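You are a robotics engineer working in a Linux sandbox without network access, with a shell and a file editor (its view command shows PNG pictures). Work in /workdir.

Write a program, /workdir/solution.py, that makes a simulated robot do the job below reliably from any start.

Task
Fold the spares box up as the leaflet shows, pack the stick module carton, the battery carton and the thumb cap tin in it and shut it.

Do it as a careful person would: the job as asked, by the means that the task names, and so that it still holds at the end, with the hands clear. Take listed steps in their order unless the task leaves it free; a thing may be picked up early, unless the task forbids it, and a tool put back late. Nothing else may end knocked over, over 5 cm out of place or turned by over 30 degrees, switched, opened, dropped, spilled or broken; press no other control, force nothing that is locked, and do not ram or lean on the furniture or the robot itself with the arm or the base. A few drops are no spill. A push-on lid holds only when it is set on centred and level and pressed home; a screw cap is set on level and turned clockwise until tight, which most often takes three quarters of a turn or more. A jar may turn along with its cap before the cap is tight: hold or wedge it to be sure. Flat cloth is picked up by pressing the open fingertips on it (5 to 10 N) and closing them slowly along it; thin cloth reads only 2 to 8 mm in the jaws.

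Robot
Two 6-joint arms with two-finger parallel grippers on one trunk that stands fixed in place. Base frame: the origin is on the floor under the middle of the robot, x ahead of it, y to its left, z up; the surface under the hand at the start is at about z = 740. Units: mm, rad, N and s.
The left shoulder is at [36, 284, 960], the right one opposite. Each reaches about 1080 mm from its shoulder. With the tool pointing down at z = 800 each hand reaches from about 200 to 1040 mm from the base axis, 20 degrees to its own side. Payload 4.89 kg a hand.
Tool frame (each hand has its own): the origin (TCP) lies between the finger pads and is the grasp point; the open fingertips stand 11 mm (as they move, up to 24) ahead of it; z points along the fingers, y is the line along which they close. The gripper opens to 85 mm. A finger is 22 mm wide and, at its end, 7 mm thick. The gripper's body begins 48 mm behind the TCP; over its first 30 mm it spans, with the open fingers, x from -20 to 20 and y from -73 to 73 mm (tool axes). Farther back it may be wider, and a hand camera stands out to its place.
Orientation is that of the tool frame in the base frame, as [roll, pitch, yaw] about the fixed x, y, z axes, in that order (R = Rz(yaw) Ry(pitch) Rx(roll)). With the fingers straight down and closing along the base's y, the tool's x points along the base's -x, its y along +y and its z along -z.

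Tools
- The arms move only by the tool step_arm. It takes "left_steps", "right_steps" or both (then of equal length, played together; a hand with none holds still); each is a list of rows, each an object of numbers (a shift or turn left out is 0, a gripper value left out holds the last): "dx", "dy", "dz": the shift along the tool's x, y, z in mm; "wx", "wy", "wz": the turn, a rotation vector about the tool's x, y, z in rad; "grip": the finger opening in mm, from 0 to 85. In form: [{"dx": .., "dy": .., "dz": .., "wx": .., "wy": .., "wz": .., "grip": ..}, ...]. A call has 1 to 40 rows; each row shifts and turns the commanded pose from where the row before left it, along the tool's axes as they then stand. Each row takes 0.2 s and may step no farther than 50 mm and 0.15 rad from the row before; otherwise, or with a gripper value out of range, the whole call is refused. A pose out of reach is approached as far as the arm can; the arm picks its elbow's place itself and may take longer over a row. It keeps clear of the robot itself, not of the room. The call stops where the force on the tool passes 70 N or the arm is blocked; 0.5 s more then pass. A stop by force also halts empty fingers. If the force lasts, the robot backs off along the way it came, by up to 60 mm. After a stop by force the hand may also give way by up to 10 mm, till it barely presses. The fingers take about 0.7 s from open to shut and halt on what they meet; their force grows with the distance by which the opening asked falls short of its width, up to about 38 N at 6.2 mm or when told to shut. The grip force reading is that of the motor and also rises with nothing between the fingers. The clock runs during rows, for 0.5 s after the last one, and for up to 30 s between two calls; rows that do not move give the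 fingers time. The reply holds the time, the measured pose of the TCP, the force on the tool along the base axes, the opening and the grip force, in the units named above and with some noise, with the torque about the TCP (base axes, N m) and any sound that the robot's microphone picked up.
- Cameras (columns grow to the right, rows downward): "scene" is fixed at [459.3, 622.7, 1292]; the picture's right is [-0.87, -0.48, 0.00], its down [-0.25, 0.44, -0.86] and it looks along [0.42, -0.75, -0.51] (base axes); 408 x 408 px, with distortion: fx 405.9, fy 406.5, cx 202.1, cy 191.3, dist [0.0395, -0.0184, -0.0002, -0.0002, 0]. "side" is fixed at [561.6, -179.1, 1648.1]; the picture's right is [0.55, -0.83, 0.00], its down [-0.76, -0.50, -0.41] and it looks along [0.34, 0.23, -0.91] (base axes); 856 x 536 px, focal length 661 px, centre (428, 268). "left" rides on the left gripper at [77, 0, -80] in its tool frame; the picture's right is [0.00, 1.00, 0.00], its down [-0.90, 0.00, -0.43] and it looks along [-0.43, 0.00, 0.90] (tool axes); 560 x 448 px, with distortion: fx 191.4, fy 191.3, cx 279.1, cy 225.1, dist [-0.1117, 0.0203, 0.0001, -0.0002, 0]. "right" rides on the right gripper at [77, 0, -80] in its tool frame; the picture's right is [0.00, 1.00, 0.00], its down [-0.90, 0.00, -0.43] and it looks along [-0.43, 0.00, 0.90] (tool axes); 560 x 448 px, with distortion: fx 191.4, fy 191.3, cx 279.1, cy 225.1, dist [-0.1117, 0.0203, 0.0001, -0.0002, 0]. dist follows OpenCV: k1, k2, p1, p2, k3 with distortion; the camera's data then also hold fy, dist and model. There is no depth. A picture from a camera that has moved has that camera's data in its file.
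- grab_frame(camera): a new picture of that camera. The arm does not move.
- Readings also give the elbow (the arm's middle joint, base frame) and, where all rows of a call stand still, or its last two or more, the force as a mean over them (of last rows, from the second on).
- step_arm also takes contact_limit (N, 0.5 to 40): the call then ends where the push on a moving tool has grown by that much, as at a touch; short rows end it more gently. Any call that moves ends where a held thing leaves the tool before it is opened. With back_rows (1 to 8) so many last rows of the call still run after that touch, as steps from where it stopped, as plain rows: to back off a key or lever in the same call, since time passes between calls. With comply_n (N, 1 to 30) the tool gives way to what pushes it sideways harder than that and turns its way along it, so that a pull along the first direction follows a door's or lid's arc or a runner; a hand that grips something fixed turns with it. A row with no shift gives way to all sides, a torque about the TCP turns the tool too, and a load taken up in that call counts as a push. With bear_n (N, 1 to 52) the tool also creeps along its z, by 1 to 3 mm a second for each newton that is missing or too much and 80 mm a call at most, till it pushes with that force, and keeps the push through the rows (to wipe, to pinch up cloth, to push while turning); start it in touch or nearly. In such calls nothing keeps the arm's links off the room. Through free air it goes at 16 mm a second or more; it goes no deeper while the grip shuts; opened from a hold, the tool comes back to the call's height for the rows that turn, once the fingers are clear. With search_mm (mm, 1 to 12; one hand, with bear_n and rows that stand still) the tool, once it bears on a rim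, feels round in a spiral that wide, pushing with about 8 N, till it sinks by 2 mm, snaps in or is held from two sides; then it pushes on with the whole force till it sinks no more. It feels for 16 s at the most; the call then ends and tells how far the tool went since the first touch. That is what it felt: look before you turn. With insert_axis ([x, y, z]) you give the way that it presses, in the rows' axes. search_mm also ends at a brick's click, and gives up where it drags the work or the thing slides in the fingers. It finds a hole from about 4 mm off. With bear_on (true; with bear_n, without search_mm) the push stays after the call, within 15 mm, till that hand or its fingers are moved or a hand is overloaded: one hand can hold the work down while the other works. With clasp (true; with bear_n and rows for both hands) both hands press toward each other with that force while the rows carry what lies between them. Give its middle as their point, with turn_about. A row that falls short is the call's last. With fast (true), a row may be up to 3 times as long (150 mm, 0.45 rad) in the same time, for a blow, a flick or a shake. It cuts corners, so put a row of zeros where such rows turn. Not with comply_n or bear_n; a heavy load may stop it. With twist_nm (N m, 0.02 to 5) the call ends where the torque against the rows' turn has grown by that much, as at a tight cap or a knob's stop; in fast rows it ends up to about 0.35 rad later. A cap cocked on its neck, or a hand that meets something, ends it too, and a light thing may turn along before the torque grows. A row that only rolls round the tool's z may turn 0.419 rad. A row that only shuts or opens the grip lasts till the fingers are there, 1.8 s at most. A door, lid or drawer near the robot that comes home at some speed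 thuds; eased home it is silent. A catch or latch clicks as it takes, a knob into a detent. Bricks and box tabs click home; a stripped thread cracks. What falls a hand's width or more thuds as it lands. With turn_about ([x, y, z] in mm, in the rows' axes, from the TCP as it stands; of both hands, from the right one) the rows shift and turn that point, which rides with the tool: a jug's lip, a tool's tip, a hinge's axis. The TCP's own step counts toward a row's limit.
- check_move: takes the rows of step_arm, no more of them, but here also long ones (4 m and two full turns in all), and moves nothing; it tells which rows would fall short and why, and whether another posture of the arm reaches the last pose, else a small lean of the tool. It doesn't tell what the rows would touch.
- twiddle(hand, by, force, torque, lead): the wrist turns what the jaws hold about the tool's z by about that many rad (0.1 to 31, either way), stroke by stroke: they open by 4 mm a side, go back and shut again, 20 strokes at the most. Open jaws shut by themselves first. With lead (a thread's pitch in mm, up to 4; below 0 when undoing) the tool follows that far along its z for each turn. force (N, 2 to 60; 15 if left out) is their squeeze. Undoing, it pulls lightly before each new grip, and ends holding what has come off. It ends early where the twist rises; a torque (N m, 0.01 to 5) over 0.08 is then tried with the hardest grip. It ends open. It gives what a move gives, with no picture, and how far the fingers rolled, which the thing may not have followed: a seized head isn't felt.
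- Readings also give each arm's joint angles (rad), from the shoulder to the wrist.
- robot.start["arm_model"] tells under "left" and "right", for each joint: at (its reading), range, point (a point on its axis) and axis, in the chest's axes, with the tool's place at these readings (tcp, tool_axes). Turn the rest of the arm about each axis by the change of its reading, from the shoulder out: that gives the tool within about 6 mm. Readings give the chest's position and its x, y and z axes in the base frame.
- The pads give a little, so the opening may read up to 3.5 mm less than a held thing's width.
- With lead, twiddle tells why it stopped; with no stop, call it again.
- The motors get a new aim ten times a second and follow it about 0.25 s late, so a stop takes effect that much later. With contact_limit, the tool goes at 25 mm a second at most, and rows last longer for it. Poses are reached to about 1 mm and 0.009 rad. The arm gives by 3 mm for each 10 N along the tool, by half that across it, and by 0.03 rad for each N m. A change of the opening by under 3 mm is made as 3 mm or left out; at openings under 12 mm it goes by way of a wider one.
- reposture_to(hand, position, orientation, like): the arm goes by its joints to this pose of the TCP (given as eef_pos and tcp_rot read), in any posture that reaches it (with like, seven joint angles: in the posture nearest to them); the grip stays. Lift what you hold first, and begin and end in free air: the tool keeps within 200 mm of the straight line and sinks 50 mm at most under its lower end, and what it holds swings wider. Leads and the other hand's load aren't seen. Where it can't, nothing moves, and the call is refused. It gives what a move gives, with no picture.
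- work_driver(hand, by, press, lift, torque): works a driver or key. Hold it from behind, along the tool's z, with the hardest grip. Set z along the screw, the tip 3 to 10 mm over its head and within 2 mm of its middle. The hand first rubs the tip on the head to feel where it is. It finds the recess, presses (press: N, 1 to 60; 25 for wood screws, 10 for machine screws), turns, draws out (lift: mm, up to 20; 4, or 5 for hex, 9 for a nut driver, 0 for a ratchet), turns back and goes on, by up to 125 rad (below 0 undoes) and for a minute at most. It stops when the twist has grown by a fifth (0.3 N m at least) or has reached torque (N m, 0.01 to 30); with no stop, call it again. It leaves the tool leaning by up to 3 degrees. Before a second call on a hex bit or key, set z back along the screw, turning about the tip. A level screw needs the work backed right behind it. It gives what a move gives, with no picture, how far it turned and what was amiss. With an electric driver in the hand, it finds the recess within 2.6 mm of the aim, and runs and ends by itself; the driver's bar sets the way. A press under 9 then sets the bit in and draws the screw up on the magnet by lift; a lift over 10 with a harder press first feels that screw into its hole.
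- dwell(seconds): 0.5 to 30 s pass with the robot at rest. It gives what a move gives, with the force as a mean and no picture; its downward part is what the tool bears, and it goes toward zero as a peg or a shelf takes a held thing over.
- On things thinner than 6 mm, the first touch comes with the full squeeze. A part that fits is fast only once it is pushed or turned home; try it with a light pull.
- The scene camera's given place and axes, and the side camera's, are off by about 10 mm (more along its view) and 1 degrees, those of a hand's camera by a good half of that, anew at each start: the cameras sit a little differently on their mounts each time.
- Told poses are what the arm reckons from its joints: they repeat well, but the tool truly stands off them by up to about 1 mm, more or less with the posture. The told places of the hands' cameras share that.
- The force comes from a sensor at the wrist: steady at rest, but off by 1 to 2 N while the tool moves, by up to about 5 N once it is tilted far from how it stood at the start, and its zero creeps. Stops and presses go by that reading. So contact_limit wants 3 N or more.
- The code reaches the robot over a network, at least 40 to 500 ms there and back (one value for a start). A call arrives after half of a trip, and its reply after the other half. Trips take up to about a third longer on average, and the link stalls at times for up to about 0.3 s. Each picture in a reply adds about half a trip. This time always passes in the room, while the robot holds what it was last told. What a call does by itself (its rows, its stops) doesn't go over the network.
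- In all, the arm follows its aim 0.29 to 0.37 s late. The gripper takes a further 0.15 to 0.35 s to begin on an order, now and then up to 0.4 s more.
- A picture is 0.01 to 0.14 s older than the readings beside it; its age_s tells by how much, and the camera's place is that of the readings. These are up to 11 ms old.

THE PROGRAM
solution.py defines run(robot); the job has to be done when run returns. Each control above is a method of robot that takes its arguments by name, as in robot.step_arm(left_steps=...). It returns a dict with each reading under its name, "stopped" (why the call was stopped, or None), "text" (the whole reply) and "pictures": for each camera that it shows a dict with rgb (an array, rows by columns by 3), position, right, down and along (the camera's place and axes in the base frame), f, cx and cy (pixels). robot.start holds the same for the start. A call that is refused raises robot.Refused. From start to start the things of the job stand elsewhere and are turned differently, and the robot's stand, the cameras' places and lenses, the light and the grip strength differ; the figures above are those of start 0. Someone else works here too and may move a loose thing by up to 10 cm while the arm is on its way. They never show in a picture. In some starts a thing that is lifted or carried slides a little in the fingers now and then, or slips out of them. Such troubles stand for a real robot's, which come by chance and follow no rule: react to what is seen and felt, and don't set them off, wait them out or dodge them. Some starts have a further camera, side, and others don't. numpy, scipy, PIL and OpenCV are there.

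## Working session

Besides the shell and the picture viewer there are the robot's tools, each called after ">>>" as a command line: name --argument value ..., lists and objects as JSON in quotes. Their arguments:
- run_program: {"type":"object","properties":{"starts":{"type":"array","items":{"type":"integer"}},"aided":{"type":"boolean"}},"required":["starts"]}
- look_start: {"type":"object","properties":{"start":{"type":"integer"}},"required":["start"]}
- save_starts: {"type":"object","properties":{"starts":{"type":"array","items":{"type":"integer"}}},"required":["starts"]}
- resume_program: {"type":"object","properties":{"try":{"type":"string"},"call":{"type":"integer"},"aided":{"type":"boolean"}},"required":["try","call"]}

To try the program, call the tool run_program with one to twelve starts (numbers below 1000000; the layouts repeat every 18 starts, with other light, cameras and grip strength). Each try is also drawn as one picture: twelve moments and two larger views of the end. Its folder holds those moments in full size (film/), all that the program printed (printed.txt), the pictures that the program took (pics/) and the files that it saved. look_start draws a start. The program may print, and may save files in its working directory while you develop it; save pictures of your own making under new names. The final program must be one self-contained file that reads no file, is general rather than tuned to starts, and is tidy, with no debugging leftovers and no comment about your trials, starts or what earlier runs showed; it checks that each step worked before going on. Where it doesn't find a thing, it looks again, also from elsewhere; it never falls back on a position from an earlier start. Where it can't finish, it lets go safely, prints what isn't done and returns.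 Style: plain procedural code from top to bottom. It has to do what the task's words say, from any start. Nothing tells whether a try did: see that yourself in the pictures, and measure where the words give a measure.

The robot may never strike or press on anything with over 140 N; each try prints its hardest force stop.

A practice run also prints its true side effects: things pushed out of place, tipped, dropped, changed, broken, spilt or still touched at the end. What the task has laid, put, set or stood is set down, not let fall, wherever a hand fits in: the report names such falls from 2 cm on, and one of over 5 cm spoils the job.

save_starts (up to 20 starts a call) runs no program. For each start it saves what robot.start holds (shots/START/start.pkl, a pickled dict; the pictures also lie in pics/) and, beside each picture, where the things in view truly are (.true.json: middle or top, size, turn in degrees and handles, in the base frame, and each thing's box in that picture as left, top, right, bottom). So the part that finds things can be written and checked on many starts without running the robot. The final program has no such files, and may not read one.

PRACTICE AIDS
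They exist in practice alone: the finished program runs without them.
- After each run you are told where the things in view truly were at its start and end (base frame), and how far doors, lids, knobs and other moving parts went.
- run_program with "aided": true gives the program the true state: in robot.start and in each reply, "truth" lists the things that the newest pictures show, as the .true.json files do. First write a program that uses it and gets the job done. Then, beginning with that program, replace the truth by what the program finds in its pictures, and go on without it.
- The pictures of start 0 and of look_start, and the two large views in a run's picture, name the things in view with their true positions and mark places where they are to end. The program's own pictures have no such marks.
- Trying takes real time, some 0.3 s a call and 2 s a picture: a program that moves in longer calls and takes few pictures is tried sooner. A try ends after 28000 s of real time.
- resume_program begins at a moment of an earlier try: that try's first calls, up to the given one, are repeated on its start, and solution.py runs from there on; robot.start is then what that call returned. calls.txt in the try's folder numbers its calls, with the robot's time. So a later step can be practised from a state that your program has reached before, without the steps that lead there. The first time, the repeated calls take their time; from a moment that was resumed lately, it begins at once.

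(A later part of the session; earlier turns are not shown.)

```bash
cd /workdir && ./mk a_head b_move c_vision c_items d_fold e_pack f_run && wc solution.py && awk 'length>120' solution.py | wc -l && python -m pyflakes solution.py; grep -n "open(\|load\|imwrite\|truth\|pickle" solution.py | head
```

```text
 1579  9119 67697 solution.py
0
python3.13: No module named pyflakes
```

```bash
cd /workdir && sed -n 1,420p solution.py
```

```text
"""Folds the spares box, packs the two cartons and the tin in it and shuts it.

Box frame: the origin lies on the table under the middle of the box's floor, u points
to the lid, v to the left of u and z up. A side or a hand is +1 (left) or -1 (right).
Lengths are in mm, angles in degrees and forces in N.
"""
import itertools
import re
from types import SimpleNamespace

import cv2
import numpy as np
from scipy import ndimage
from scipy.optimize import least_squares
from scipy.spatial.transform import Rotation

HAND = {1: "left", -1: "right"}
BOTH = (1, -1)
DOWN = np.diag([-1.0, 1.0, -1.0])
TABLE_ABOUT = 740.0
DEPTH, BREADTH = 500, 750  # of the part of the table that is searched, from its front left corner
SHOULDER = np.array([36.0, 284.0])
LENS = np.array([77.0, 0.0, -80.0])

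# The die-cut: hinges and edges as distances from the middle of the floor.
CARD = 2.5
SIDE_HINGE, SIDE_WIDTH = 86.4, 43.5
EAR_HINGE = 58.2
FRONT_HINGE, FRONT_HEIGHT, TOP_WIDTH, INNER_HEIGHT = -61.7, 42.9, 6.9, 41.5
BACK_HINGE, BACK_HEIGHT, LID_LENGTH = 61.8, 43.2, 112.3
WING_HINGE, WING_WIDTH = 81.7, 34.3
TUCK_HINGE, TUCK_LENGTH = 217.3, 34.7
RIM = 45.4
# Fold angles go by (panel, side). Those of the floor and of the back wall count from the table:
# the box may also lie on its lid, with the tray tipped up about the crease between the two.
FLOOR, BACK, LID, FLAP = ("floor", 0), ("back", 0), ("lid", 0), ("flap", 0)
FRONT = ("front", 0), ("top", 0), ("inner", 0)
LOCKED = dict(zip(FRONT, (89.5, 92, 87)))
UNLOCKED = [dict(zip(FRONT, (wall, *roll))) for wall in range(0, 80, 4)
            for roll in ((0, 0), (10, 15), (22, 60), (42, 60), (56, 35))]
SHUT = {BACK: 87, LID: 93, FLAP: 86}

# The things to pack: length, width and height, the place (u, v) of each in the box, and
# the range of a carton's hue, as an angle in the plane of log(B/R) and log(G/R).
ITEMS = {
    "stick module carton": SimpleNamespace(size=(50, 42, 20), round=False, slot=(7, 50), hue=(35, 56)),
    "battery carton": SimpleNamespace(size=(56, 36, 18), round=False, slot=(7, 3), hue=(12, 35)),
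    "thumb cap tin": SimpleNamespace(size=(48, 48, 20), round=True, slot=(7, -47), hue=None),
}

# What is known at present: readings, aims of the hands, table, box pose and fold angles.
S = SimpleNamespace()


def sin(deg):
    return np.sin(np.radians(deg))


def cos(deg):
    return np.cos(np.radians(deg))


def ray(deg):
    return np.array([cos(deg), sin(deg)])


def rot(axis, deg):
    return Rotation.from_euler(axis, deg, degrees=True).as_matrix()


def wrap(deg, period=360):
    return (deg + period / 2) % period - period / 2


def tipped(place, tilt):
    """Where a place of the tray comes to lie when the tray is tipped about the back wall's crease."""
    crease = np.array([BACK_HINGE, 0, CARD / 2])
    return crease + rot("y", tilt) @ (place - crease)


def box_axes():
    return rot("z", S.box[2])


def to_base(points):
    return np.r_[S.box[:2], S.table] + np.asarray(points, float) @ box_axes().T


def to_box(points):
    return (np.asarray(points, float) - np.r_[S.box[:2], S.table]) @ box_axes()


# ---------------------------------------------------------------- moving

def call(name, **args):
    reply = getattr(S.robot, name)(**args)
    if "left_eef_pos" in reply:
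        S.now = reply
    return reply


def measured(s):
    angles = S.now[HAND[s] + "_tcp_rot"]
    return np.array(S.now[HAND[s] + "_eef_pos"], float), Rotation.from_euler("xyz", angles).as_matrix()


def opening(s):
    return S.now[HAND[s] + "_width"]


def force(s):
    """The force on the tool, in the box's axes."""
    return np.array(S.now[HAND[s] + "_ft_force"]) @ box_axes()


def reach(width):
    """How far the fingertips stand ahead of the TCP at this opening."""
    return np.sqrt(57.15 ** 2 - (width / 2 - 5.7) ** 2) - 33.5


def fingertip(width=0, x=0, pad=0, up=0):
    """A tool point at the fingertips: x across them, on the +y or -y pad, so far up it."""
    return np.array([x, pad * width / 2, reach(width) - up])


def aim(place, axes, grip=None, point=fingertip()):
    """The waypoint that brings a tool point to a place; place and axes are the box's."""
    axes = box_axes() @ axes
    return to_base(place) - axes @ point, axes, grip


def where(s, point=fingertip()):
    position, axes = measured(s)
    return to_box(position + axes @ point)


def sideways(s):
    """Fingers down, closing along u, with the camera on the hand's own side."""
    return rot("z", -90 * s) @ DOWN


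def backwards(lean):
    """Fingers down, closing along v, with the camera and the wrist toward +u."""
    return rot("y", lean) @ rot("z", 180) @ DOWN


def leaning(toward, deg):
    """The turn that moves the wrist of an upright tool toward a level direction."""
    return Rotation.from_rotvec(np.radians(deg) * np.array([-toward[1], toward[0], 0.0])).as_matrix()


def plan_rows(paths, speed, turn):
    """Rows for the hands' waypoints, played together, and the waypoint that each row heads for."""
    at = {s: S.aim[s] for s in paths}
    rows, heading = {s: [] for s in paths}, []
    for i in range(max(len(path) for path in paths.values())):
        goal = {s: path[min(i, len(path) - 1)] for s, path in paths.items()}
        spin = {s: Rotation.from_matrix(at[s][1].T @ goal[s][1]).as_rotvec() for s in paths}
        seconds = max(max(np.linalg.norm(goal[s][0] - at[s][0]) / speed, np.linalg.norm(spin[s]) / turn)
                      for s in paths)
        count = max(1, int(np.ceil(seconds / 0.2)))
        heading += [i] * count
        for s in paths:
            position, axes = at[s]
            for _ in range(count):
                step = np.r_[(goal[s][0] - position) @ axes, spin[s]] / count
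                row = dict(zip(("dx", "dy", "dz", "wx", "wy", "wz"), step.tolist()))
                if goal[s][2] is not None:
                    row["grip"] = float(goal[s][2])
                rows[s].append(row)
                axes = axes @ Rotation.from_rotvec(spin[s] / count).as_matrix()
            at[s] = goal[s][:2]
    return rows, heading


def move(paths, speed=150, turn=0.6, settle=False, **options):
    """Takes the hands through their waypoints and tells how that ended.

    It returns "done", "touched" (with contact_limit) or "lost" (a carried thing is gone).
    With settle, the next move starts from where the hands are found to be.
    A waypoint on the way that is out of reach is left out.
    """
    rows, heading = plan_rows(paths, speed, turn)
    for first in range(0, len(heading), 40):
        steps = {HAND[s] + "_steps": rows[s][first:first + 40] for s in paths}
        reply = call("step_arm", **steps, **options)
        stopped = reply["stopped"] or ""
        last_row = re.search(r"(?:stopped in|as far as the arm can:) row (\d+)", reply["text"])
        if not stopped and not last_row:
            continue
        S.aim = {s: measured(s) for s in BOTH}
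        if "as much as was asked" in stopped:
            return "touched"
        if stopped and "left the tool" not in stopped:
            raise RuntimeError("a hand was stopped: " + stopped)
        if stopped and S.carried:
            return "lost"
        row = min(first + (int(last_row.group(1)) if last_row else 40), len(heading)) - 1
        onward = heading[row] + (not stopped)
        if onward > heading[-1]:
            raise RuntimeError("a hand cannot reach its place")
        return move({s: path[min(onward, len(path) - 1):] for s, path in paths.items()},
                    speed, turn, settle, **options)
    for s, path in paths.items():
        S.aim[s] = measured(s) if settle else path[-1][:2]
    return "done"


def go(s, path, **options):
    return move({s: path}, **options)


def reaches(s, waypoint):
    rows, _ = plan_rows({s: [waypoint]}, 500, 2)
    return "fall short" not in call("check_move", **{HAND[s] + "_steps": rows[s]})["text"]


def shifted(s, step, grip=None):
    position, axes = S.aim[s]
    return position + box_axes() @ np.array(step, float), axes, grip


def wait(s, rows=3, grip=None, **options):
    return go(s, [shifted(s, (0, 0, 0), grip)] * rows, **options)


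def raised(s, height, grip=None):
    """The waypoint straight above the hand, with the TCP at least this far over the table."""
    return shifted(s, (0, 0, max(0, S.table + height - S.aim[s][0][2])), grip)


def bear_down(s, newtons):
    """Presses down from just above a surface and keeps the push until the hand moves on."""
    way = np.array([-0.2, 0, -0.98]) @ S.aim[s][1]
    wait(s, 6, bear_n=newtons, bear_on=True, insert_axis=way.tolist(), settle=True)


def lift_off(s, by=35):
    go(s, [shifted(s, (0, 0, by))] * 3, settle=True)


def step_aside(s, height=95, distance=160):
    """Lifts the hand over the box's walls and takes it out to its own side."""
    above, axes, _ = raised(s, height)
    beside = above.copy()
    beside[1] = S.box[1] + s * max(s * (above[1] - S.box[1]), distance)
    go(s, [(above, axes, None), (beside, axes, None)])


def push(s, way, newtons, zero, first, most):
    """Pushes along a way in short steps until the force at rest is reached; returns that force."""
    way, step, gone = np.array(way, float), first, 0
    while True:
        go(s, [shifted(s, way * step)] * 2, speed=20)
        gone += step
        felt = (zero - force(s)) @ way
        if felt > 0.8 * newtons or gone >= most:
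            return felt
        step = float(np.clip((newtons - felt) / 2.4, 0.5, 4))


# ---------------------------------------------------------------- seeing the box

def die_cut():
    """The hinged panels, parents first: parent, crease and cut edges, as they lie in the flat blank."""
    def both_ways(*half):
        return [(u, -v) for u, v in half[::-1]] + list(half)

    def across(u, half_width):
        return both_ways((u, half_width))

    def two_edges(*edge):
        return [edge, [(u, -v) for u, v in edge]]

    top, inner = FRONT_HINGE - FRONT_HEIGHT, FRONT_HINGE - FRONT_HEIGHT - TOP_WIDTH
    lid, rim = BACK_HINGE + BACK_HEIGHT, SIDE_HINGE + SIDE_WIDTH
    panels = {
        ("front", 0): (FLOOR, across(FRONT_HINGE, 86), two_edges((-66, 87), (top, 87))),
        ("top", 0): (("front", 0), across(top, 86), two_edges((top, 87), (inner, 87))),
        ("inner", 0): (("top", 0), across(inner, 82), [both_ways((-153, 82.5), (inner, 82.5))]),
        BACK: (FLOOR, across(BACK_HINGE, 86), two_edges((66, 87), (lid, 87))),
        LID: (BACK, across(lid, 81), two_edges((210, WING_HINGE), (TUCK_HINGE, WING_HINGE))),
        FLAP: (LID, across(TUCK_HINGE, 76), [both_ways((252, 66), (TUCK_HINGE, 77.5))]),
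    }
    for s in BOTH:
        for name, parent, crease, edge in (
                ("side", FLOOR, [(-EAR_HINGE, SIDE_HINGE), (EAR_HINGE, SIDE_HINGE)],
                 [(-EAR_HINGE, rim), (EAR_HINGE, rim)]),
                ("front ear", ("side", s), [(-EAR_HINGE, 89), (-EAR_HINGE, 127.5)],
                 [(-EAR_HINGE, 127.5), (-94, 127.5), (-114.5, 118), (-114.5, 89), (-EAR_HINGE, 89)]),
                ("back ear", ("side", s), [(EAR_HINGE, 89), (EAR_HINGE, 127.5)],
                 [(EAR_HINGE, 127.5), (90, 127.5), (108, 118), (108, 89), (EAR_HINGE, 89)]),
                ("wing", LID, [(110, WING_HINGE), (210, WING_HINGE)],
                 [(110, WING_HINGE), (112, 88), (124, 103), (148, 116), (197, 116), (210, WING_HINGE)])):
            panels[name, s] = parent, np.multiply(crease, (1, s)), [np.multiply(edge, (1, s))]
    return panels


def model_of(panels):
    """Hinges and outlines of the panels, and marks to look for along their creases, edges and slots."""
    model = SimpleNamespace(keys=[FLOOR] + list(panels), parent=[0], pivot=[None], axis=[None], outline=[None])
    marks = []

    def mark(index, kind, start, end, middle):
        start, end = np.array(start, float), np.array(end, float)
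        length = np.linalg.norm(end - start)
        along = (end - start) / length
        outward = np.array([along[1], -along[0]])
        outward *= np.sign(outward @ (start - middle))
        count = int(length / 8.5)
        for i in range(count):
            marks.append(np.r_[index, kind, start + (end - start) * (i + 0.5) / count, 0, along, 0, outward, 0])
        return outward

    for s in BOTH:
        mark(0, SLOT, (-55, 30 * s), (-55, 65 * s), (0, 0))
    for index, (parent, crease, edges) in enumerate(panels.values(), 1):
        outline = cv2.convexHull(np.vstack([crease] + edges).astype(np.float32))[:, 0].astype(float)
        inward = mark(index, CREASE, *crease, outline.mean(0))
        for edge in edges:
            for start, end in zip(edge[:-1], edge[1:]):
                mark(index, CUT, start, end, outline.mean(0))
        model.parent.append(model.keys.index(parent))
        model.pivot.append(np.r_[crease[0], 0])
        model.axis.append(np.array([-inward[1], inward[0], 0]))
        model.outline.append(outline)
    marks = np.array(marks)
    model.panel, model.kind = marks[:, 0].astype(int), marks[:, 1].astype(int)
    model.point, model.along, model.outward = marks[:, 2:5], marks[:, 5:8], marks[:, 8:11]
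    return model


SLOT, CREASE, CUT = range(3)
LINE, STEP, FLUTES = range(3)
MODEL = model_of(die_cut())


def panel_poses(fold):
    axes, origins = [rot("y", fold[FLOOR])], [tipped((0, 0, CARD / 2), fold[FLOOR])]
    fold = {**fold, BACK: fold[BACK] + fold[FLOOR]}
    turns = Rotation.from_rotvec([np.radians(fold[key]) * axis
                                  for key, axis in zip(MODEL.keys[1:], MODEL.axis[1:])]).as_matrix()
    for parent, pivot, turn in zip(MODEL.parent[1:], MODEL.pivot[1:], turns):
        origins.append(origins[parent] + axes[parent] @ (pivot - turn @ pivot))
        axes.append(axes[parent] @ turn)
    return np.array(axes), np.array(origins)


def posed(poses, panel, vectors, points=False):
    """Vectors or points of the flat blank as they stand in the folded box."""
    return np.einsum("nij,nj->ni", poses[0][panel], vectors) + (poses[1][panel] if points else 0)


def camera(view, mount=None):
    """The place and the axes of a view's camera, with the error of its mount taken out."""
    mount = S.mount[view.hand] if mount is None else mount
    turn = Rotation.from_rotvec(np.radians(mount[3:])).as_matrix()
    return view.place + view.axes @ mount[:3], view.axes @ turn


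def project(view, points, mount=None):
    """The pixels of points of the base frame."""
    place, axes = camera(view, mount)
    x, y, z = np.moveaxis((points - place) @ axes, -1, 0)
    z = np.maximum(z, np.hypot(x, y) / 2.4 + 1e-6)
    x, y = x / z, y / z
    k1, k2, p1, p2, k3 = view.dist
    r2 = x * x + y * y
    scale = 1 + r2 * (k1 + r2 * (k2 + r2 * k3))
    return np.stack([x * scale + 2 * p1 * x * y + p2 * (r2 + 2 * x * x),
                     y * scale + 2 * p2 * x * y + p1 * (r2 + 2 * y * y)], -1) * view.focal + view.centre


def sample(image, pixels):
    """The image's values at whole pixels, and zero outside it."""
    x, y = np.moveaxis(np.rint(pixels).astype(int), -1, 0)
    inside = (x >= 0) & (x < image.shape[1]) & (y >= 0) & (y < image.shape[0])
    return image[y * inside, x * inside] * inside


def view_from(s, picture):
    light = np.log(picture["rgb"].astype(np.float32) + 8)
    return SimpleNamespace(
        hand=s, light=light, place=np.array(picture["position"], float),
        axes=np.array([picture[axis] for axis in ("right", "down", "along")], float).T,
        focal=np.array([picture["f"], picture.get("fy", picture["f"])]),
        centre=np.array([picture["cx"], picture["cy"]]), dist=picture.get("dist", np.zeros(5)))


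def take_view(s):
    return view_from(s, call("grab_frame", camera=HAND[s])["pictures"][HAND[s]])


def with_cues(view):
    """Adds how much each pixel looks like a dark line, a step or a fluted edge, in twelve directions."""
    bright, pale = view.light[..., :2].mean(2), view.light[..., 2] - view.light[..., 0]
    smooth = cv2.GaussianBlur(np.dstack([bright, pale]), (0, 0), 1.2)
    warm = smooth[..., 1] < np.percentile(smooth[..., 1], 85) - 0.25
    black = (smooth[..., 0] < np.median(smooth[..., 0][warm]) - 0.95) & ~warm
    hands = cv2.dilate(cv2.morphologyEx(black.astype(np.uint8), cv2.MORPH_OPEN, np.ones((5, 5))), np.ones((9, 9)))
    view.clear = hands == 0
    view.clear[:3], view.clear[-3:], view.clear[:, :3], view.clear[:, -3:] = False, False, False, False
    slope = [cv2.Sobel(cv2.GaussianBlur(bright, (0, 0), 0.7), -1, dx, 1 - dx, ksize=1) / 2 for dx in (1, 0)]
    y, x = np.mgrid[-10:11, -10:11]
    view.cues = np.zeros((3, 12) + bright.shape, np.uint8)
    for i in range(12):
        across, along = x * cos(15 * i) + y * sin(15 * i), y * cos(15 * i) - x * sin(15 * i)

        def bell(width):
            weights = np.exp(-across ** 2 / (2 * width ** 2) - along ** 2 / 32)
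            return weights / weights.sum()

        line = cv2.filter2D(bright, -1, bell(3.2) - bell(1.2))
        edge = across * bell(1.1) / np.abs(across * bell(1.1)).sum() * 2
        step = np.hypot(cv2.filter2D(pale, -1, edge) / 0.05, cv2.filter2D(bright, -1, edge) / 0.12)
        ripple = slope[1] * cos(15 * i) - slope[0] * sin(15 * i)
        flutes = cv2.filter2D(np.abs(ripple), -1, bell(1.0)) - np.abs(cv2.filter2D(ripple, -1, bell(1.0)))
        for cue, strength in ((LINE, np.maximum(line, 0) / 0.014), (STEP, step), (FLUTES, flutes / 0.03)):
            view.cues[cue, i] = np.rint(255 * strength ** 2 / (1 + strength ** 2)) * view.clear
    return view
```

```bash
cd /workdir && sed -n 420,960p solution.py
```

```text
    return view


def visible_marks(view, box, fold, every=1):
    """The marks that this view can show: their panels, places and directions, and the cue of each."""
    poses, panel = panel_poses(fold), MODEL.panel
    eye = (camera(view)[0] - np.r_[box[:2], S.table]) @ rot("z", box[2])
    middle = posed(poses, panel, MODEL.point, True)
    sight = (eye - middle) / np.linalg.norm(eye - middle, axis=1)[:, None]
    face, other = poses[0][panel, :, 2], poses[0][np.array(MODEL.parent)[panel], :, 2]
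    facing, bend = np.sign((face * sight).sum(1)), (face * other).sum(1)
    valley = (facing > 0) & ((other * sight).sum(1) > 0)
    end_on = (posed(poses, panel, MODEL.outward) * sight).sum(1) > 0.62

    cue = np.where(MODEL.kind == CUT, STEP, LINE)
    offset = face * facing[:, None] * CARD / 2
    fluted = (MODEL.kind == CUT) & end_on & (np.abs(MODEL.along[:, 0]) > 0.7)
    cue[fluted], offset[fluted] = FLUTES, 0
    corner = (MODEL.kind == CREASE) & (bend < cos(25))
    cue[corner] = STEP
    offset[corner] = ((face + other) * (np.where(valley, 1, -1) / (1.2 + bend))[:, None] * CARD / 2)[corner]

    points, shown = middle + offset, np.arange(len(panel)) % every == 0
    for index, outline in enumerate(MODEL.outline[1:], 1):
        start, end = (points - poses[1][index]) @ poses[0][index], (eye - poses[1][index]) @ poses[0][index]
        part = start[:, 2] / (start[:, 2] - end[2] + 1e-9)
        hit = (start + part[:, None] * (end - start))[:, None, :2] - outline
        sides = np.roll(outline, -1, 0) - outline
        inside = (sides[:, 0] * hit[..., 1] - sides[:, 1] * hit[..., 0] > -np.hypot(*sides.T)).all(1)
        own = (panel == index) | (MODEL.kind == CREASE) & (np.array(MODEL.parent)[panel] == index)
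        shown &= own | ~(inside & (part > 0.004) & (part < 1))
    flat = MODEL.point + np.einsum("nji,nj->ni", poses[0][panel], offset)
    return SimpleNamespace(shown=shown, panel=panel[shown], point=flat[shown], along=MODEL.along[shown], cue=cue[shown])


def mark_pixels(view, marks, box, fold, mount=None, shift=np.zeros(3)):
    """Where the marks fall in the picture, and the directions across them there."""
    poses, axes = panel_poses(fold), rot("z", box[2])
    points = posed(poses, marks.panel, marks.point, True) @ axes.T + np.r_[box[:2], S.table] + shift
    pixels = project(view, points, mount)
    along = project(view, points + posed(poses, marks.panel, marks.along) @ axes.T, mount) - pixels
    return pixels, along[..., ::-1] * (1, -1) / (np.linalg.norm(along, axis=-1, keepdims=True) + 1e-9)


def cue_at(cues, marks, pixels, across):
    """How well each mark shows at these pixels."""
    turn = np.rint(np.degrees(np.arctan2(across[..., 1], across[..., 0])) / 15).astype(int) % 12
    rows, columns = cues.shape[2:]
    x, y = np.clip(pixels[..., 0], 0, columns - 2), np.clip(pixels[..., 1], 0, rows - 2)
    return sum(cues[marks.cue, turn, y.astype(int) + j, x.astype(int) + i]
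               * np.abs(1 - i - x % 1) * np.abs(1 - j - y % 1) for i in (0, 1) for j in (0, 1)) / 255


def evidence(view, box, fold, counted=None):
    """How well the counted marks, or all of them, show in the picture: one figure for each mark."""
    marks = visible_marks(view, box, fold)
    pixels, across = mark_pixels(view, marks, box, fold)
    strength = cue_at(view.cues, marks, pixels + np.array([-1, 0, 1])[:, None, None] * across, across).max(0)
    return strength[sample(view.clear, pixels) & (counted is None or counted[marks.shown])] - 0.4


def clarity(view, box, fold):
    shown = evidence(view, box, fold)
    return shown.sum() / max(len(shown), 100)


def search_pose(view, box, fold, distance, angle, step):
    """The box poses around a given one whose marks show best: one for each turn tried, the best first."""
    grid = np.arange(-distance, distance + 0.1, step)
    shifts = np.stack(np.meshgrid(grid, grid, 0), -1).reshape(-1, 1, 3)
    marks, found = visible_marks(view, box, fold, every=1 + step // 4), []
    cues = ndimage.maximum_filter(view.cues, (1, 1, step - 1, step - 1))
    by_chance = cues.mean() / 255
    for turn in np.arange(-angle, angle + 0.1, step / 2):
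        pixels, across = mark_pixels(view, marks, box + (0, 0, turn), fold, shift=shifts)
        score = (cue_at(cues, marks, pixels, across) - by_chance * sample(view.clear, pixels)).sum(1)
        found.append((score.max(), box + np.r_[shifts[score.argmax(), 0, :2], turn]))
    return [pose for _, pose in sorted(found, key=lambda pair: -pair[0])]


def find_pose(view, box, fold, distance=0, angle=0):
    """The pose that shows best: close to a given one or, with a distance and an angle, that far around it."""
    rough = search_pose(view, box, fold, distance, angle, 7)[:4] if distance else [box]
    poses = [refine(view, search_pose(view, pose, fold, 10, 3, 2)[0], fold)[0] for pose in rough]
    return max(poses, key=lambda pose: clarity(view, pose, fold))


def swings(*keys, first=0, last=111):
    """All the ways in which these creases may stand."""
    return [dict(zip(keys, angles)) for angles in itertools.product(range(first, last, 3), repeat=len(keys))]


def pair_swings(*names):
    return [swings((name, s), first=-45 * ("ear" in name)) for name in names for s in BOTH]


LID_SWINGS = [swings(BACK, LID, last=99), swings(FLAP, last=99)]
TRAY_SWINGS = [{FLOOR: tilt, BACK: angle - tilt, LID: 0} for angle in range(0, 70, 3) for tilt in (0, angle)]


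def best_fold(view, box, fold, choices):
    """The fold angles with that one of the choices whose panels show best; in doubt, one near the given angles."""
    moving = np.array([key in choices[0] for key in MODEL.keys])
    for index, parent in enumerate(MODEL.parent):
        moving[index] |= moving[parent]
    counted = np.where(MODEL.kind == CREASE, moving[MODEL.parent][MODEL.panel], moving[MODEL.panel])

    def merit(choice):
        change = max(abs(choice[key] - fold[key]) for key in choice)
        return evidence(view, box, {**fold, **choice}, counted).sum() - 1.5 * min(change / 25, 1)

    return {**fold, **max(choices, key=merit)}


def match(view, box, fold, radius):
    """Finds each visible mark in the picture, within so many pixels across it."""
    marks = visible_marks(view, box, fold)
    pixels, marks.across = mark_pixels(view, marks, box, fold)
    offsets = np.arange(-radius, radius + 0.1, 0.25)
    strength = cue_at(view.cues, marks, pixels + offsets[:, None, None] * marks.across, marks.across)
    strength = strength / (1.05 - strength)
    peak = (strength * np.exp(-(offsets[:, None] / radius) ** 2 / 3)).argmax(0)
    height = strength[peak, np.arange(len(peak))]
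    weights = np.maximum(strength - 0.6 * height, 0) * (np.abs(offsets[:, None] - offsets[peak]) < 2.1) + 1e-9
    marks.target = pixels + (offsets @ weights / weights.sum(0))[:, None] * marks.across
    marks.weight = np.sqrt(height / (1 + height)) * (height > 0.3) * (peak > 0) * (peak < len(offsets) - 1)
    return marks


def fit(views, matches, box, fold, fold_play=0, mounts=False):
    """The box pose that lays the marks on their matches; fold angles and camera mounts may give as well."""
    keys = MODEL.keys if fold_play else []

    def unpack(values):
        angles = {key: fold[key] + change for key, change in zip(keys, values[3:])}
        return values[:3], {**fold, **angles}, dict(zip(BOTH, values[-12:].reshape(2, 6))) if mounts else S.mount

    def misfit(values):
        pose, angles, mount = unpack(values)
        errors = np.concatenate([
            ((mark_pixels(view, marks, pose, angles, mount[view.hand])[0] - marks.target) * marks.across).sum(1)
            * marks.weight for view, marks in zip(views, matches)])
        return np.r_[np.sign(errors) * np.sqrt(np.log1p((errors / 0.7) ** 2)), (values - start) / play]

    start = np.r_[box, np.zeros(len(keys) + 12 * mounts)]
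    play = np.r_[30, 30, 10, [fold_play if abs(fold[key]) > 4 else 0.2 for key in keys],
                 [2, 2, 2, 0.25, 0.25, 0.06] * 2 * mounts]
    first = start + np.r_[np.zeros(len(start) - 12), S.mount[1], S.mount[-1]] if mounts else start
    return unpack(least_squares(misfit, first, x_scale=np.minimum(play, 1), max_nfev=12).x)


def refine(view, box, fold, fold_play=0):
    angles = fold
    for radius in (5, 3, 2):
        box, angles, _ = fit([view], [match(view, box, angles, radius)], box, fold, fold_play)
    return box, angles


def calibrate(views, box):
    """Finds the cameras' mounts and the flat blank's pose from several views; tells whether all of them agree."""
    boxes = [find_pose(view, box, S.fold, 21, 3.5) for view in views]
    S.box = np.median(boxes, 0)
    for radius in (6, 5, 3, 2, 2):
        matches = [match(view, pose, S.fold, radius) for view, pose in zip(views, boxes)]
        S.box, _, S.mount = fit(views, matches, S.box, S.fold, mounts=True)
        boxes = [S.box] * len(views)
    return min(clarity(view, S.box, S.fold) for view in views) > 0.18


def see_box(view, unsure):
    """Updates the box's pose and fold angles from a view, and tells whether the box shows in it.

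    Each member of unsure lists the ways in which some of the panels may stand.
    """
    best = 0.2, None, None
    for distance, angle in ((0, 0), (112, 28)):
        box, fold = find_pose(view, S.box, S.fold, distance, angle), S.fold
        for choices in unsure:
            fold = best_fold(view, box, fold, choices)
        box, fold = refine(view, box, fold, 3)
        best = max(best, (clarity(view, box, fold), box, fold), key=lambda found: found[0])
        if best[0] > 0.28:
            break
    if best[1] is not None:
        S.box, S.fold = best[1:]
    return best[1] is not None


def measure_box(s, *unsure):
    if not see_box(with_cues(take_view(s)), unsure):
        raise RuntimeError("the box is not to be seen as it was expected")


# ---------------------------------------------------------------- seeing the table and the items

def on_plane(view, pixels, height):
    """The points at a height over the table that these pixels show."""
    place, axes = camera(view)
    distorted = (np.reshape(pixels, (-1, 1, 2)) - view.centre) / view.focal
    flat = cv2.undistortPoints(distorted, np.eye(3), np.array(view.dist))
    rays = np.c_[flat[:, 0], np.ones(len(flat))] @ axes.T
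    return place + rays * (S.table + height - place[2]) / np.minimum(rays[:, 2:], -0.01)


def tint_of(view):
    """Each pixel's log(B/R) and log(G/R), balanced by the wood and the card, and which pixels show those."""
    light = cv2.GaussianBlur(view.light, (0, 0), 0.6)
    tint = light[..., [2, 1]] - light[..., :1]
    lit = light.max(2) > 3.9
    warm = lit & (tint[..., 0] < np.percentile(tint[lit, 0], 85) - 0.25)
    return tint - np.median(tint[warm], 0) - (0.5, 0.19), warm


def table_edges(views):
    """The x of the table's front edge and the y of its left edge: where the wood ends."""
    x, y = np.mgrid[480:900, -250:560]
    points = np.stack([x, y, np.full(x.shape, S.table)], -1)
    front, left = 0, 0
    for view in views:
        pixels = project(view, points)
        wood = sample(tint_of(view)[0][..., 0] < -0.27, pixels).astype(float)
        clear = ndimage.minimum_filter(sample(view.clear, pixels), 9)
        front += (ndimage.gaussian_filter1d(wood, 2, 0, 1) * clear).sum(1)
        left -= (ndimage.gaussian_filter1d(wood, 2, 1, 1) * clear).sum(0)
    return x[front.argmax(), 0], y[0, left.argmax()]


def colour_patches(view, item):
    """The outlines of the patches that have a carton's colour."""
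    tint, _ = tint_of(view)
    hue = np.degrees(np.arctan2(tint[..., 1], tint[..., 0]))
    mask = (hue > item.hue[0]) & (hue < item.hue[1]) & (np.linalg.norm(tint, axis=2) > 0.3)
    mask = cv2.morphologyEx(mask.astype(np.uint8), cv2.MORPH_OPEN, np.ones((3, 3)))
    outlines = cv2.findContours(mask, cv2.RETR_EXTERNAL, cv2.CHAIN_APPROX_SIMPLE)[0]
    return [outline[:, 0].astype(float) for outline in outlines if cv2.contourArea(outline) > 30]


def fit_carton(view, item, outline):
    """Lays a carton on an outline; returns how far it is off, in pixels, and its pose.

    The outline may lie a little inside the true one and may lack the shaded sides.
    """
    length, width, height = item.size
    top = np.array([(i * length / 2, j * width / 2, height) for i in BOTH for j in BOTH])
    directions = ray(np.arange(0, 360, 10))
    extent = (outline @ directions).max(0)
    middle = on_plane(view, (outline.min(0) + outline.max(0)) / 2, height - 3)[0]

    def misfit(values):
        x, y, yaw, margin, shade = values
        corners = top @ rot("z", yaw).T + (x, y, S.table)
        corners = np.vstack([corners, corners - (0, 0, height * np.clip(1 - shade, 0, 1))])
        return np.r_[(project(view, corners) @ directions).max(0) - margin - extent, 4 * (margin - 1.2), 2 * shade]

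    best = min((least_squares(misfit, np.r_[middle[:2], yaw, 1.2, 0.2], loss="soft_l1", max_nfev=15)
                for yaw in range(0, 180, 30)), key=lambda result: result.cost)
    return np.abs(best.fun).mean(), best.x[:3]


def find_carton(view, item):
    fits = [fit_carton(view, item, outline) for outline in colour_patches(view, item)]
    fits = [(error, pose) for error, pose in fits
            if error < 0.95 and 0 < pose[0] - S.front < DEPTH and 0 < S.left - pose[1] < BREADTH]
    return min(fits, key=lambda found: found[0])[1] if fits else None


def find_tin(view, item):
    """Looks for the tin's lid: an orange label inside a pale rim."""
    x, y = np.mgrid[S.front:S.front + DEPTH, S.left - BREADTH:S.left]
    pixels = project(view, np.stack([x, y, np.full(x.shape, S.table + item.size[2])], -1))
    tint, warm = tint_of(view)
    orange = -tint[..., 1] * np.exp(view.light[..., 0] - np.median(view.light[warm, 0]))
    plane = np.maximum(cv2.remap(orange.astype(np.float32), pixels.astype(np.float32), None, cv2.INTER_LINEAR), 0.12)

    def ring(radius):
        return np.array([np.roll(plane, np.rint(radius * ray(a)).astype(int), (0, 1)) for a in range(0, 360, 20)])

    contrast = np.sort(ring(17) - ring(23), 0)[2:10].mean(0)
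    best = contrast.argmax()
    return np.array([x.flat[best], y.flat[best], 0.0]) if contrast.max() > 0.09 else None


def see_items(s, names):
    """Updates the poses of those of the items that a hand's camera shows on the table, and names them."""
    view = take_view(s)
    poses = {name: (find_tin if ITEMS[name].round else find_carton)(view, ITEMS[name]) for name in names}
    seen = {name: pose for name, pose in poses.items() if pose is not None}
    S.item.update(seen)
    return list(seen)


# ---------------------------------------------------------------- folding

def look_from(s, u, *unsure):
    """Takes a hand over its own side of the box and measures the box around u."""
    go(s, [raised(s, 110)] + [aim((u + 55, 75 * s, 125), DOWN)] * 3)
    measure_box(s, *unsure)


def descend(s, waypoint):
    """Goes gently to a waypoint close to the box, where nothing should be touched yet."""
    for _ in range(2):
        if go(s, [waypoint], contact_limit=9) == "done" or np.linalg.norm(measured(s)[0] - waypoint[0]) < 3:
            return
        go(s, [shifted(s, (0, 0, 10))])
    raise RuntimeError(f"something is in the way of the {HAND[s]} hand")


def box_is_at(place, within=5):
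    return np.abs(place[:2] - S.box[:2]).max() < within and abs(wrap(place[2] - S.box[2])) < 2


def drag_blank(place):
    """Slides the flat blank to a place under two fingertips."""
    for _ in range(7):
        if box_is_at(place):
            return
        spot = {s: np.array([20.0, 108 * s, 0]) for s in BOTH}
        move({s: [raised(s, 60), aim(spot[s] + (0, 0, 60), DOWN, 0), aim(spot[s] + (0, 0, 5), DOWN, 0)]
              for s in BOTH})
        move({s: [aim(spot[s] + (-1, 0, -3), DOWN, 0)] for s in BOTH}, speed=25)
        paths = {}
        for s in BOTH:
            gap = np.r_[place[:2], S.table] + rot("z", place[2]) @ spot[s] - to_base(spot[s])
            gap *= 1.08 + 2.5 / max(np.linalg.norm(gap), 2.5)
            paths[s] = [(S.aim[s][0] + gap, rot("z", wrap(place[2] - S.box[2])) @ S.aim[s][1], 0)]
        move(paths, speed=30, turn=0.25)
        S.box = np.array(place, float)
        move({s: [raised(s, 50)] + [aim((55, 130 * s, 125), DOWN, 0)] * 3 for s in BOTH})
        measure_box(-1)
    raise RuntimeError("the blank could not be slid to the table's edge")


def hold_and_look(s, u, v, look_u):
    """Pins a flat panel to the table with the closed fingers, and looks at the box with the other hand."""
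    axes, edge = rot("x", -15 * s) @ sideways(s), fingertip(x=11)
    go(s, [raised(s, 95), aim((u, v, 75), axes, 0, edge), aim((u, v, 56), axes, 0, edge)])
    descend(s, aim((u, v, 7), axes, 0, edge))
    bear_down(s, 35)
    look_from(-s, look_u)
    if np.linalg.norm(where(s, edge)[:2] - (u, v)) > 14:
        raise RuntimeError("the box has been moved")


def let_go_of_panel(holder):
    step_aside(-holder)
    lift_off(holder)
    step_aside(holder)


def on_flap(flap, out, z, width, lean, up=0):
    """The waypoint with the outer finger's pad at a distance out from a flap's hinge."""
    place = np.r_[flap.hinge + flap.outward * out, z]
    return aim(place, leaning(flap.outward, lean) @ flap.axes, width, fingertip(width, pad=flap.pad, up=up))


def lift_flap(s, flap):
    """Feels for the edge of a flat flap and levers it up to 45 degrees.

    Returns the felt offset of the hinge and the felt height of the table.
    """
    def at(out, z):
        return on_flap(flap, out, z, 85, 3)

    length, pad = flap.length, fingertip(85, pad=flap.pad)
    go(s, [raised(s, 80), at(length + 6, 50)])
    for _ in range(5):
        go(s, [at(length + 6, 12)] + [at(length + 6, 3)] * 3, settle=True)
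        zero = force(s)
        push(s, (0, 0, -1), 4, zero, 4, 10)
        z = where(s, pad)[2]
        go(s, [at(length + 6, z - 1.2)])
        felt = push(s, np.r_[-flap.outward, 0], 13, zero, 9, 17)
        if felt < 9:
            go(s, [shifted(s, (0, 0, 8))])
            continue
        edge = (where(s, pad)[:2] - flap.hinge) @ flap.outward
        aimed = (to_box(S.aim[s][0] + S.aim[s][1] @ pad)[:2] - flap.hinge) @ flap.outward
        offset, z = edge + 1.6 - length, z - 0.4
        radius = aimed - offset
        go(s, [at(offset + radius * cos(a), z + radius * sin(a))
               for a in (3, 6, 10, 14, 18, 23, 28, 33, 39, 45, 45)], speed=25)
        if np.linalg.norm(force(s) - zero) > 5:
            go(s, [at(offset + (length + 4) * cos(45), z + (length + 4) * sin(45)),
                   at(offset + length + 6, z + 25)], speed=60)
            return offset, z
        go(s, [at(length + 6, z + length * sin(45))])
    return 0, 0


def flap_edge(angle, radius):
    """Where a flap's outer face lies at this angle and radius: out from the hinge, and height."""
    return radius * ray(angle) + CARD / 2 * (ray(angle - 90) + (0, 1))


def stand_flap(s, flap, angle, width, lean):
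    """Pushes a flap from its present angle to upright with the pad, and returns the felt offsets."""
    offsets = np.array(lift_flap(s, flap) if angle < 14 else (0, 0))

    def at(place):
        return on_flap(flap, *(offsets + place), width, lean, 9)

    start = max(12, flap_edge(angle - 8, flap.length)[1])
    clear = flap.length + 10
    over = [raised(s, 80), at((clear, 60))] if angle >= 14 else []
    go(s, over + [at((clear, start + 4))] * 2 + [at((clear - 2, start))], speed=60)
    go(s, [at(flap_edge(a, flap.length) - (lead, 0))
           for a, lead in ((16, 1), (24, 2.5), (32, 3), (40, 3), (50, 2), (62, 1), (75, 0), (87, 0))
           if a > angle - 10], speed=40)
    return offsets


def overfold(s, flap, angle, top):
    """Folds a flap far past upright, so that it springs back to about upright."""
    offsets = stand_flap(s, flap, angle, 30, 15)

    def at(place):
        return on_flap(flap, *(offsets + place), 30, 15, 9)

    def face(a):
        return at(flap_edge(a, flap.length - 9))

    go(s, [at(flap_edge(90, flap.length))] + [face(a) for a in np.linspace(105, top, 5)], speed=40)
    call("dwell", seconds=4)
    go(s, [face(top - 20), face(top - 45), face(top - 70),
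           at((18, flap.length - 5)), at((18, flap.length + 25))], speed=80)


def crease_pair(name, u, hinge, length, least):
    """Overfolds the left and the right one of a pair of flaps, each held down by the other hand."""
    for s in BOTH:
        if S.fold[name, s] >= least:
            continue
        flap = SimpleNamespace(hinge=np.array([u, s * hinge]), outward=np.array([0.0, s]),
                               length=length, axes=DOWN, pad=s)
        ears = [swings((ear, s), first=-45) for ear in ("front ear", "back ear") if name == "side"]
        hold_and_look(-s, u * 0.93 + 5, -s * (hinge - 26.5), u * 0.8)
        for top in (143, 144, 146):
            overfold(s, flap, S.fold[name, s], top)
            look_from(s, u * 0.8, swings((name, s)), *ears)
            if S.fold[name, s] >= least:
                break
        else:
            raise RuntimeError(f"the {HAND[s]} {name} does not stand")
        let_go_of_panel(-s)


def fold_sides():
    get_ready()
    crease_pair("side", 0, SIDE_HINGE, SIDE_WIDTH, 76)


def fold_ear(s, end):
    """Swings an ear in and squeezes it toward its side wall; it springs back to square."""
    def at(beyond, inside, z=14, width=42):
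        place = (end * (EAR_HINGE + beyond), s * (SIDE_HINGE - inside), z)
        return aim(place, DOWN, width, fingertip(width, pad=-s))

    go(s, [raised(s, 95), at(34, -34, 70), at(34, -34)])
    go(s, [at(34, 5), at(28, 20), at(16, 28), at(-5, 29), at(-30, 28)], speed=50)
    go(s, [at(-36, 27, width=32), at(-39, 25.75, width=27)], speed=25)
    call("dwell", seconds=4)
    go(s, [at(-39, 33)] * 3, speed=30)
    go(s, [at(-25, 32), at(0, 32), at(18, 30), at(18, 30, 70)], speed=60)


def fold_ears():
    """Folds in the four ears, while the hand across the box holds the floor down."""
    get_ready()
    for s in BOTH:
        hold_and_look(-s, 5, -s * 55, 0)
        for ear, end in ((("front ear", s), -1), (("back ear", s), 1)):
            for _ in range(3):
                if S.fold[ear] < 78:
                    fold_ear(s, end)
                    S.fold[ear] = 88
                    look_from(s, 0, swings(ear, first=-45))
            if S.fold[ear] < 78:
                raise RuntimeError(f"the {HAND[s]} {ear[0]} does not stay in")
        let_go_of_panel(-s)


def brace(s):
    """Pins the floor with one finger while the other holds the side wall upright."""
    axes, pad = backwards(20), fingertip(76, x=11, pad=-s)
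    go(s, [raised(s, 110), aim((30, 140 * s, 110), sideways(s), 76), aim((25, 103 * s, 75), axes, 76, pad)])
    go(s, [aim((25, 103 * s, 8), axes, 76, pad), aim((25, s * (SIDE_HINGE + CARD / 2), 8), axes, 76, pad)],
       speed=60)
    bear_down(s, 50)


def front_ray(angle):
    return ray(180 - angle)


def on_front(wall, radius, gap=0):
    """The place (u, z) on the front wall's outer face at this fold angle."""
    return (FRONT_HINGE, CARD / 2) + front_ray(wall) * radius + front_ray(wall - 90) * (CARD / 2 + gap)


def on_inner(wall, roll, radius, gap=0):
    """The place (u, z) on the inner wall's outer face, with the wall top's and its own fold adding up to roll."""
    corner = on_front(wall, FRONT_HEIGHT, -CARD / 2) + front_ray(wall + min(roll / 2, 64)) * TOP_WIDTH
    return corner + front_ray(wall + roll) * radius + front_ray(wall + roll - 90) * (CARD / 2 + gap)


def roll_front(s):
    """Raises the overhanging front panel from below and rolls it over the ears into the tray."""
    def at(place, lean, x, up=0):
        axes = rot("x", -s * np.interp(lean, [0, 30], [18, 0])) @ rot("y", -lean) @ DOWN
        return aim((place[0], 22 * s, place[1]), axes, 0, (x, 7 * s, reach(0) - up))

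    def rolling(wall, roll, lean, radius):
        slant = max(180 - wall - roll - lean, 0)
        gap = min(22 * cos(slant), INNER_HEIGHT - radius) * sin(slant) / cos(slant)
        return at(on_inner(wall, roll, radius, gap), lean, 11)

    go(s, [raised(s, 110, 0), aim((-120, 150 * s, 90), DOWN, 0), at((-172, 70), 35, -11, 14)]
       + [at((-168, 0), 35, -11, 14)] * 3, settle=True)
    go(s, [at(on_front(a, r, -CARD / 2), 35, -11, 14)
           for a, r in ((0, 92), (5, 90), (15, 89), (30, 88), (45, 87), (60, 86))]
       + [at(on_front(78, 78, -CARD / 2), 38, -11), rolling(84, 16, 45, 21), rolling(89, 26, 50, 28),
          rolling(90, 45, 52, 33)], speed=50)
    zero = force(s)
    for stage in (((62, 42, 33), (80, 28, 33)), ((95, 14, 33), (110, 4, 32)), ((125, 0, 31), (140, -2, 30)),
                  ((155, -4, 29), (170, -5, 27)), ((180, -5, 26),), ((188, -5, 25),)):
        go(s, [rolling(90, *pose) for pose in stage for _ in range(2)], speed=25)
        if np.linalg.norm(force(s) - zero) > (25 if stage[0][0] < 180 else 14):
            break
    call("dwell", seconds=5)
    go(s, [shifted(s, (14, 0, 0))], speed=30)
    lift_off(s, 60)


def pinch_front(s):
    """Stands the rolled front wall up between the fingers and closes it, with the tabs over their slots."""
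    def at(place, lean, width, back=0):
        axes = rot("y", -lean) @ sideways(s)
        return aim(np.array([place[0], 45 * s, place[1]]) - back * axes[:, 2], axes, width, fingertip(width, pad=-s))

    start = on_front(42, 32, 3)
```

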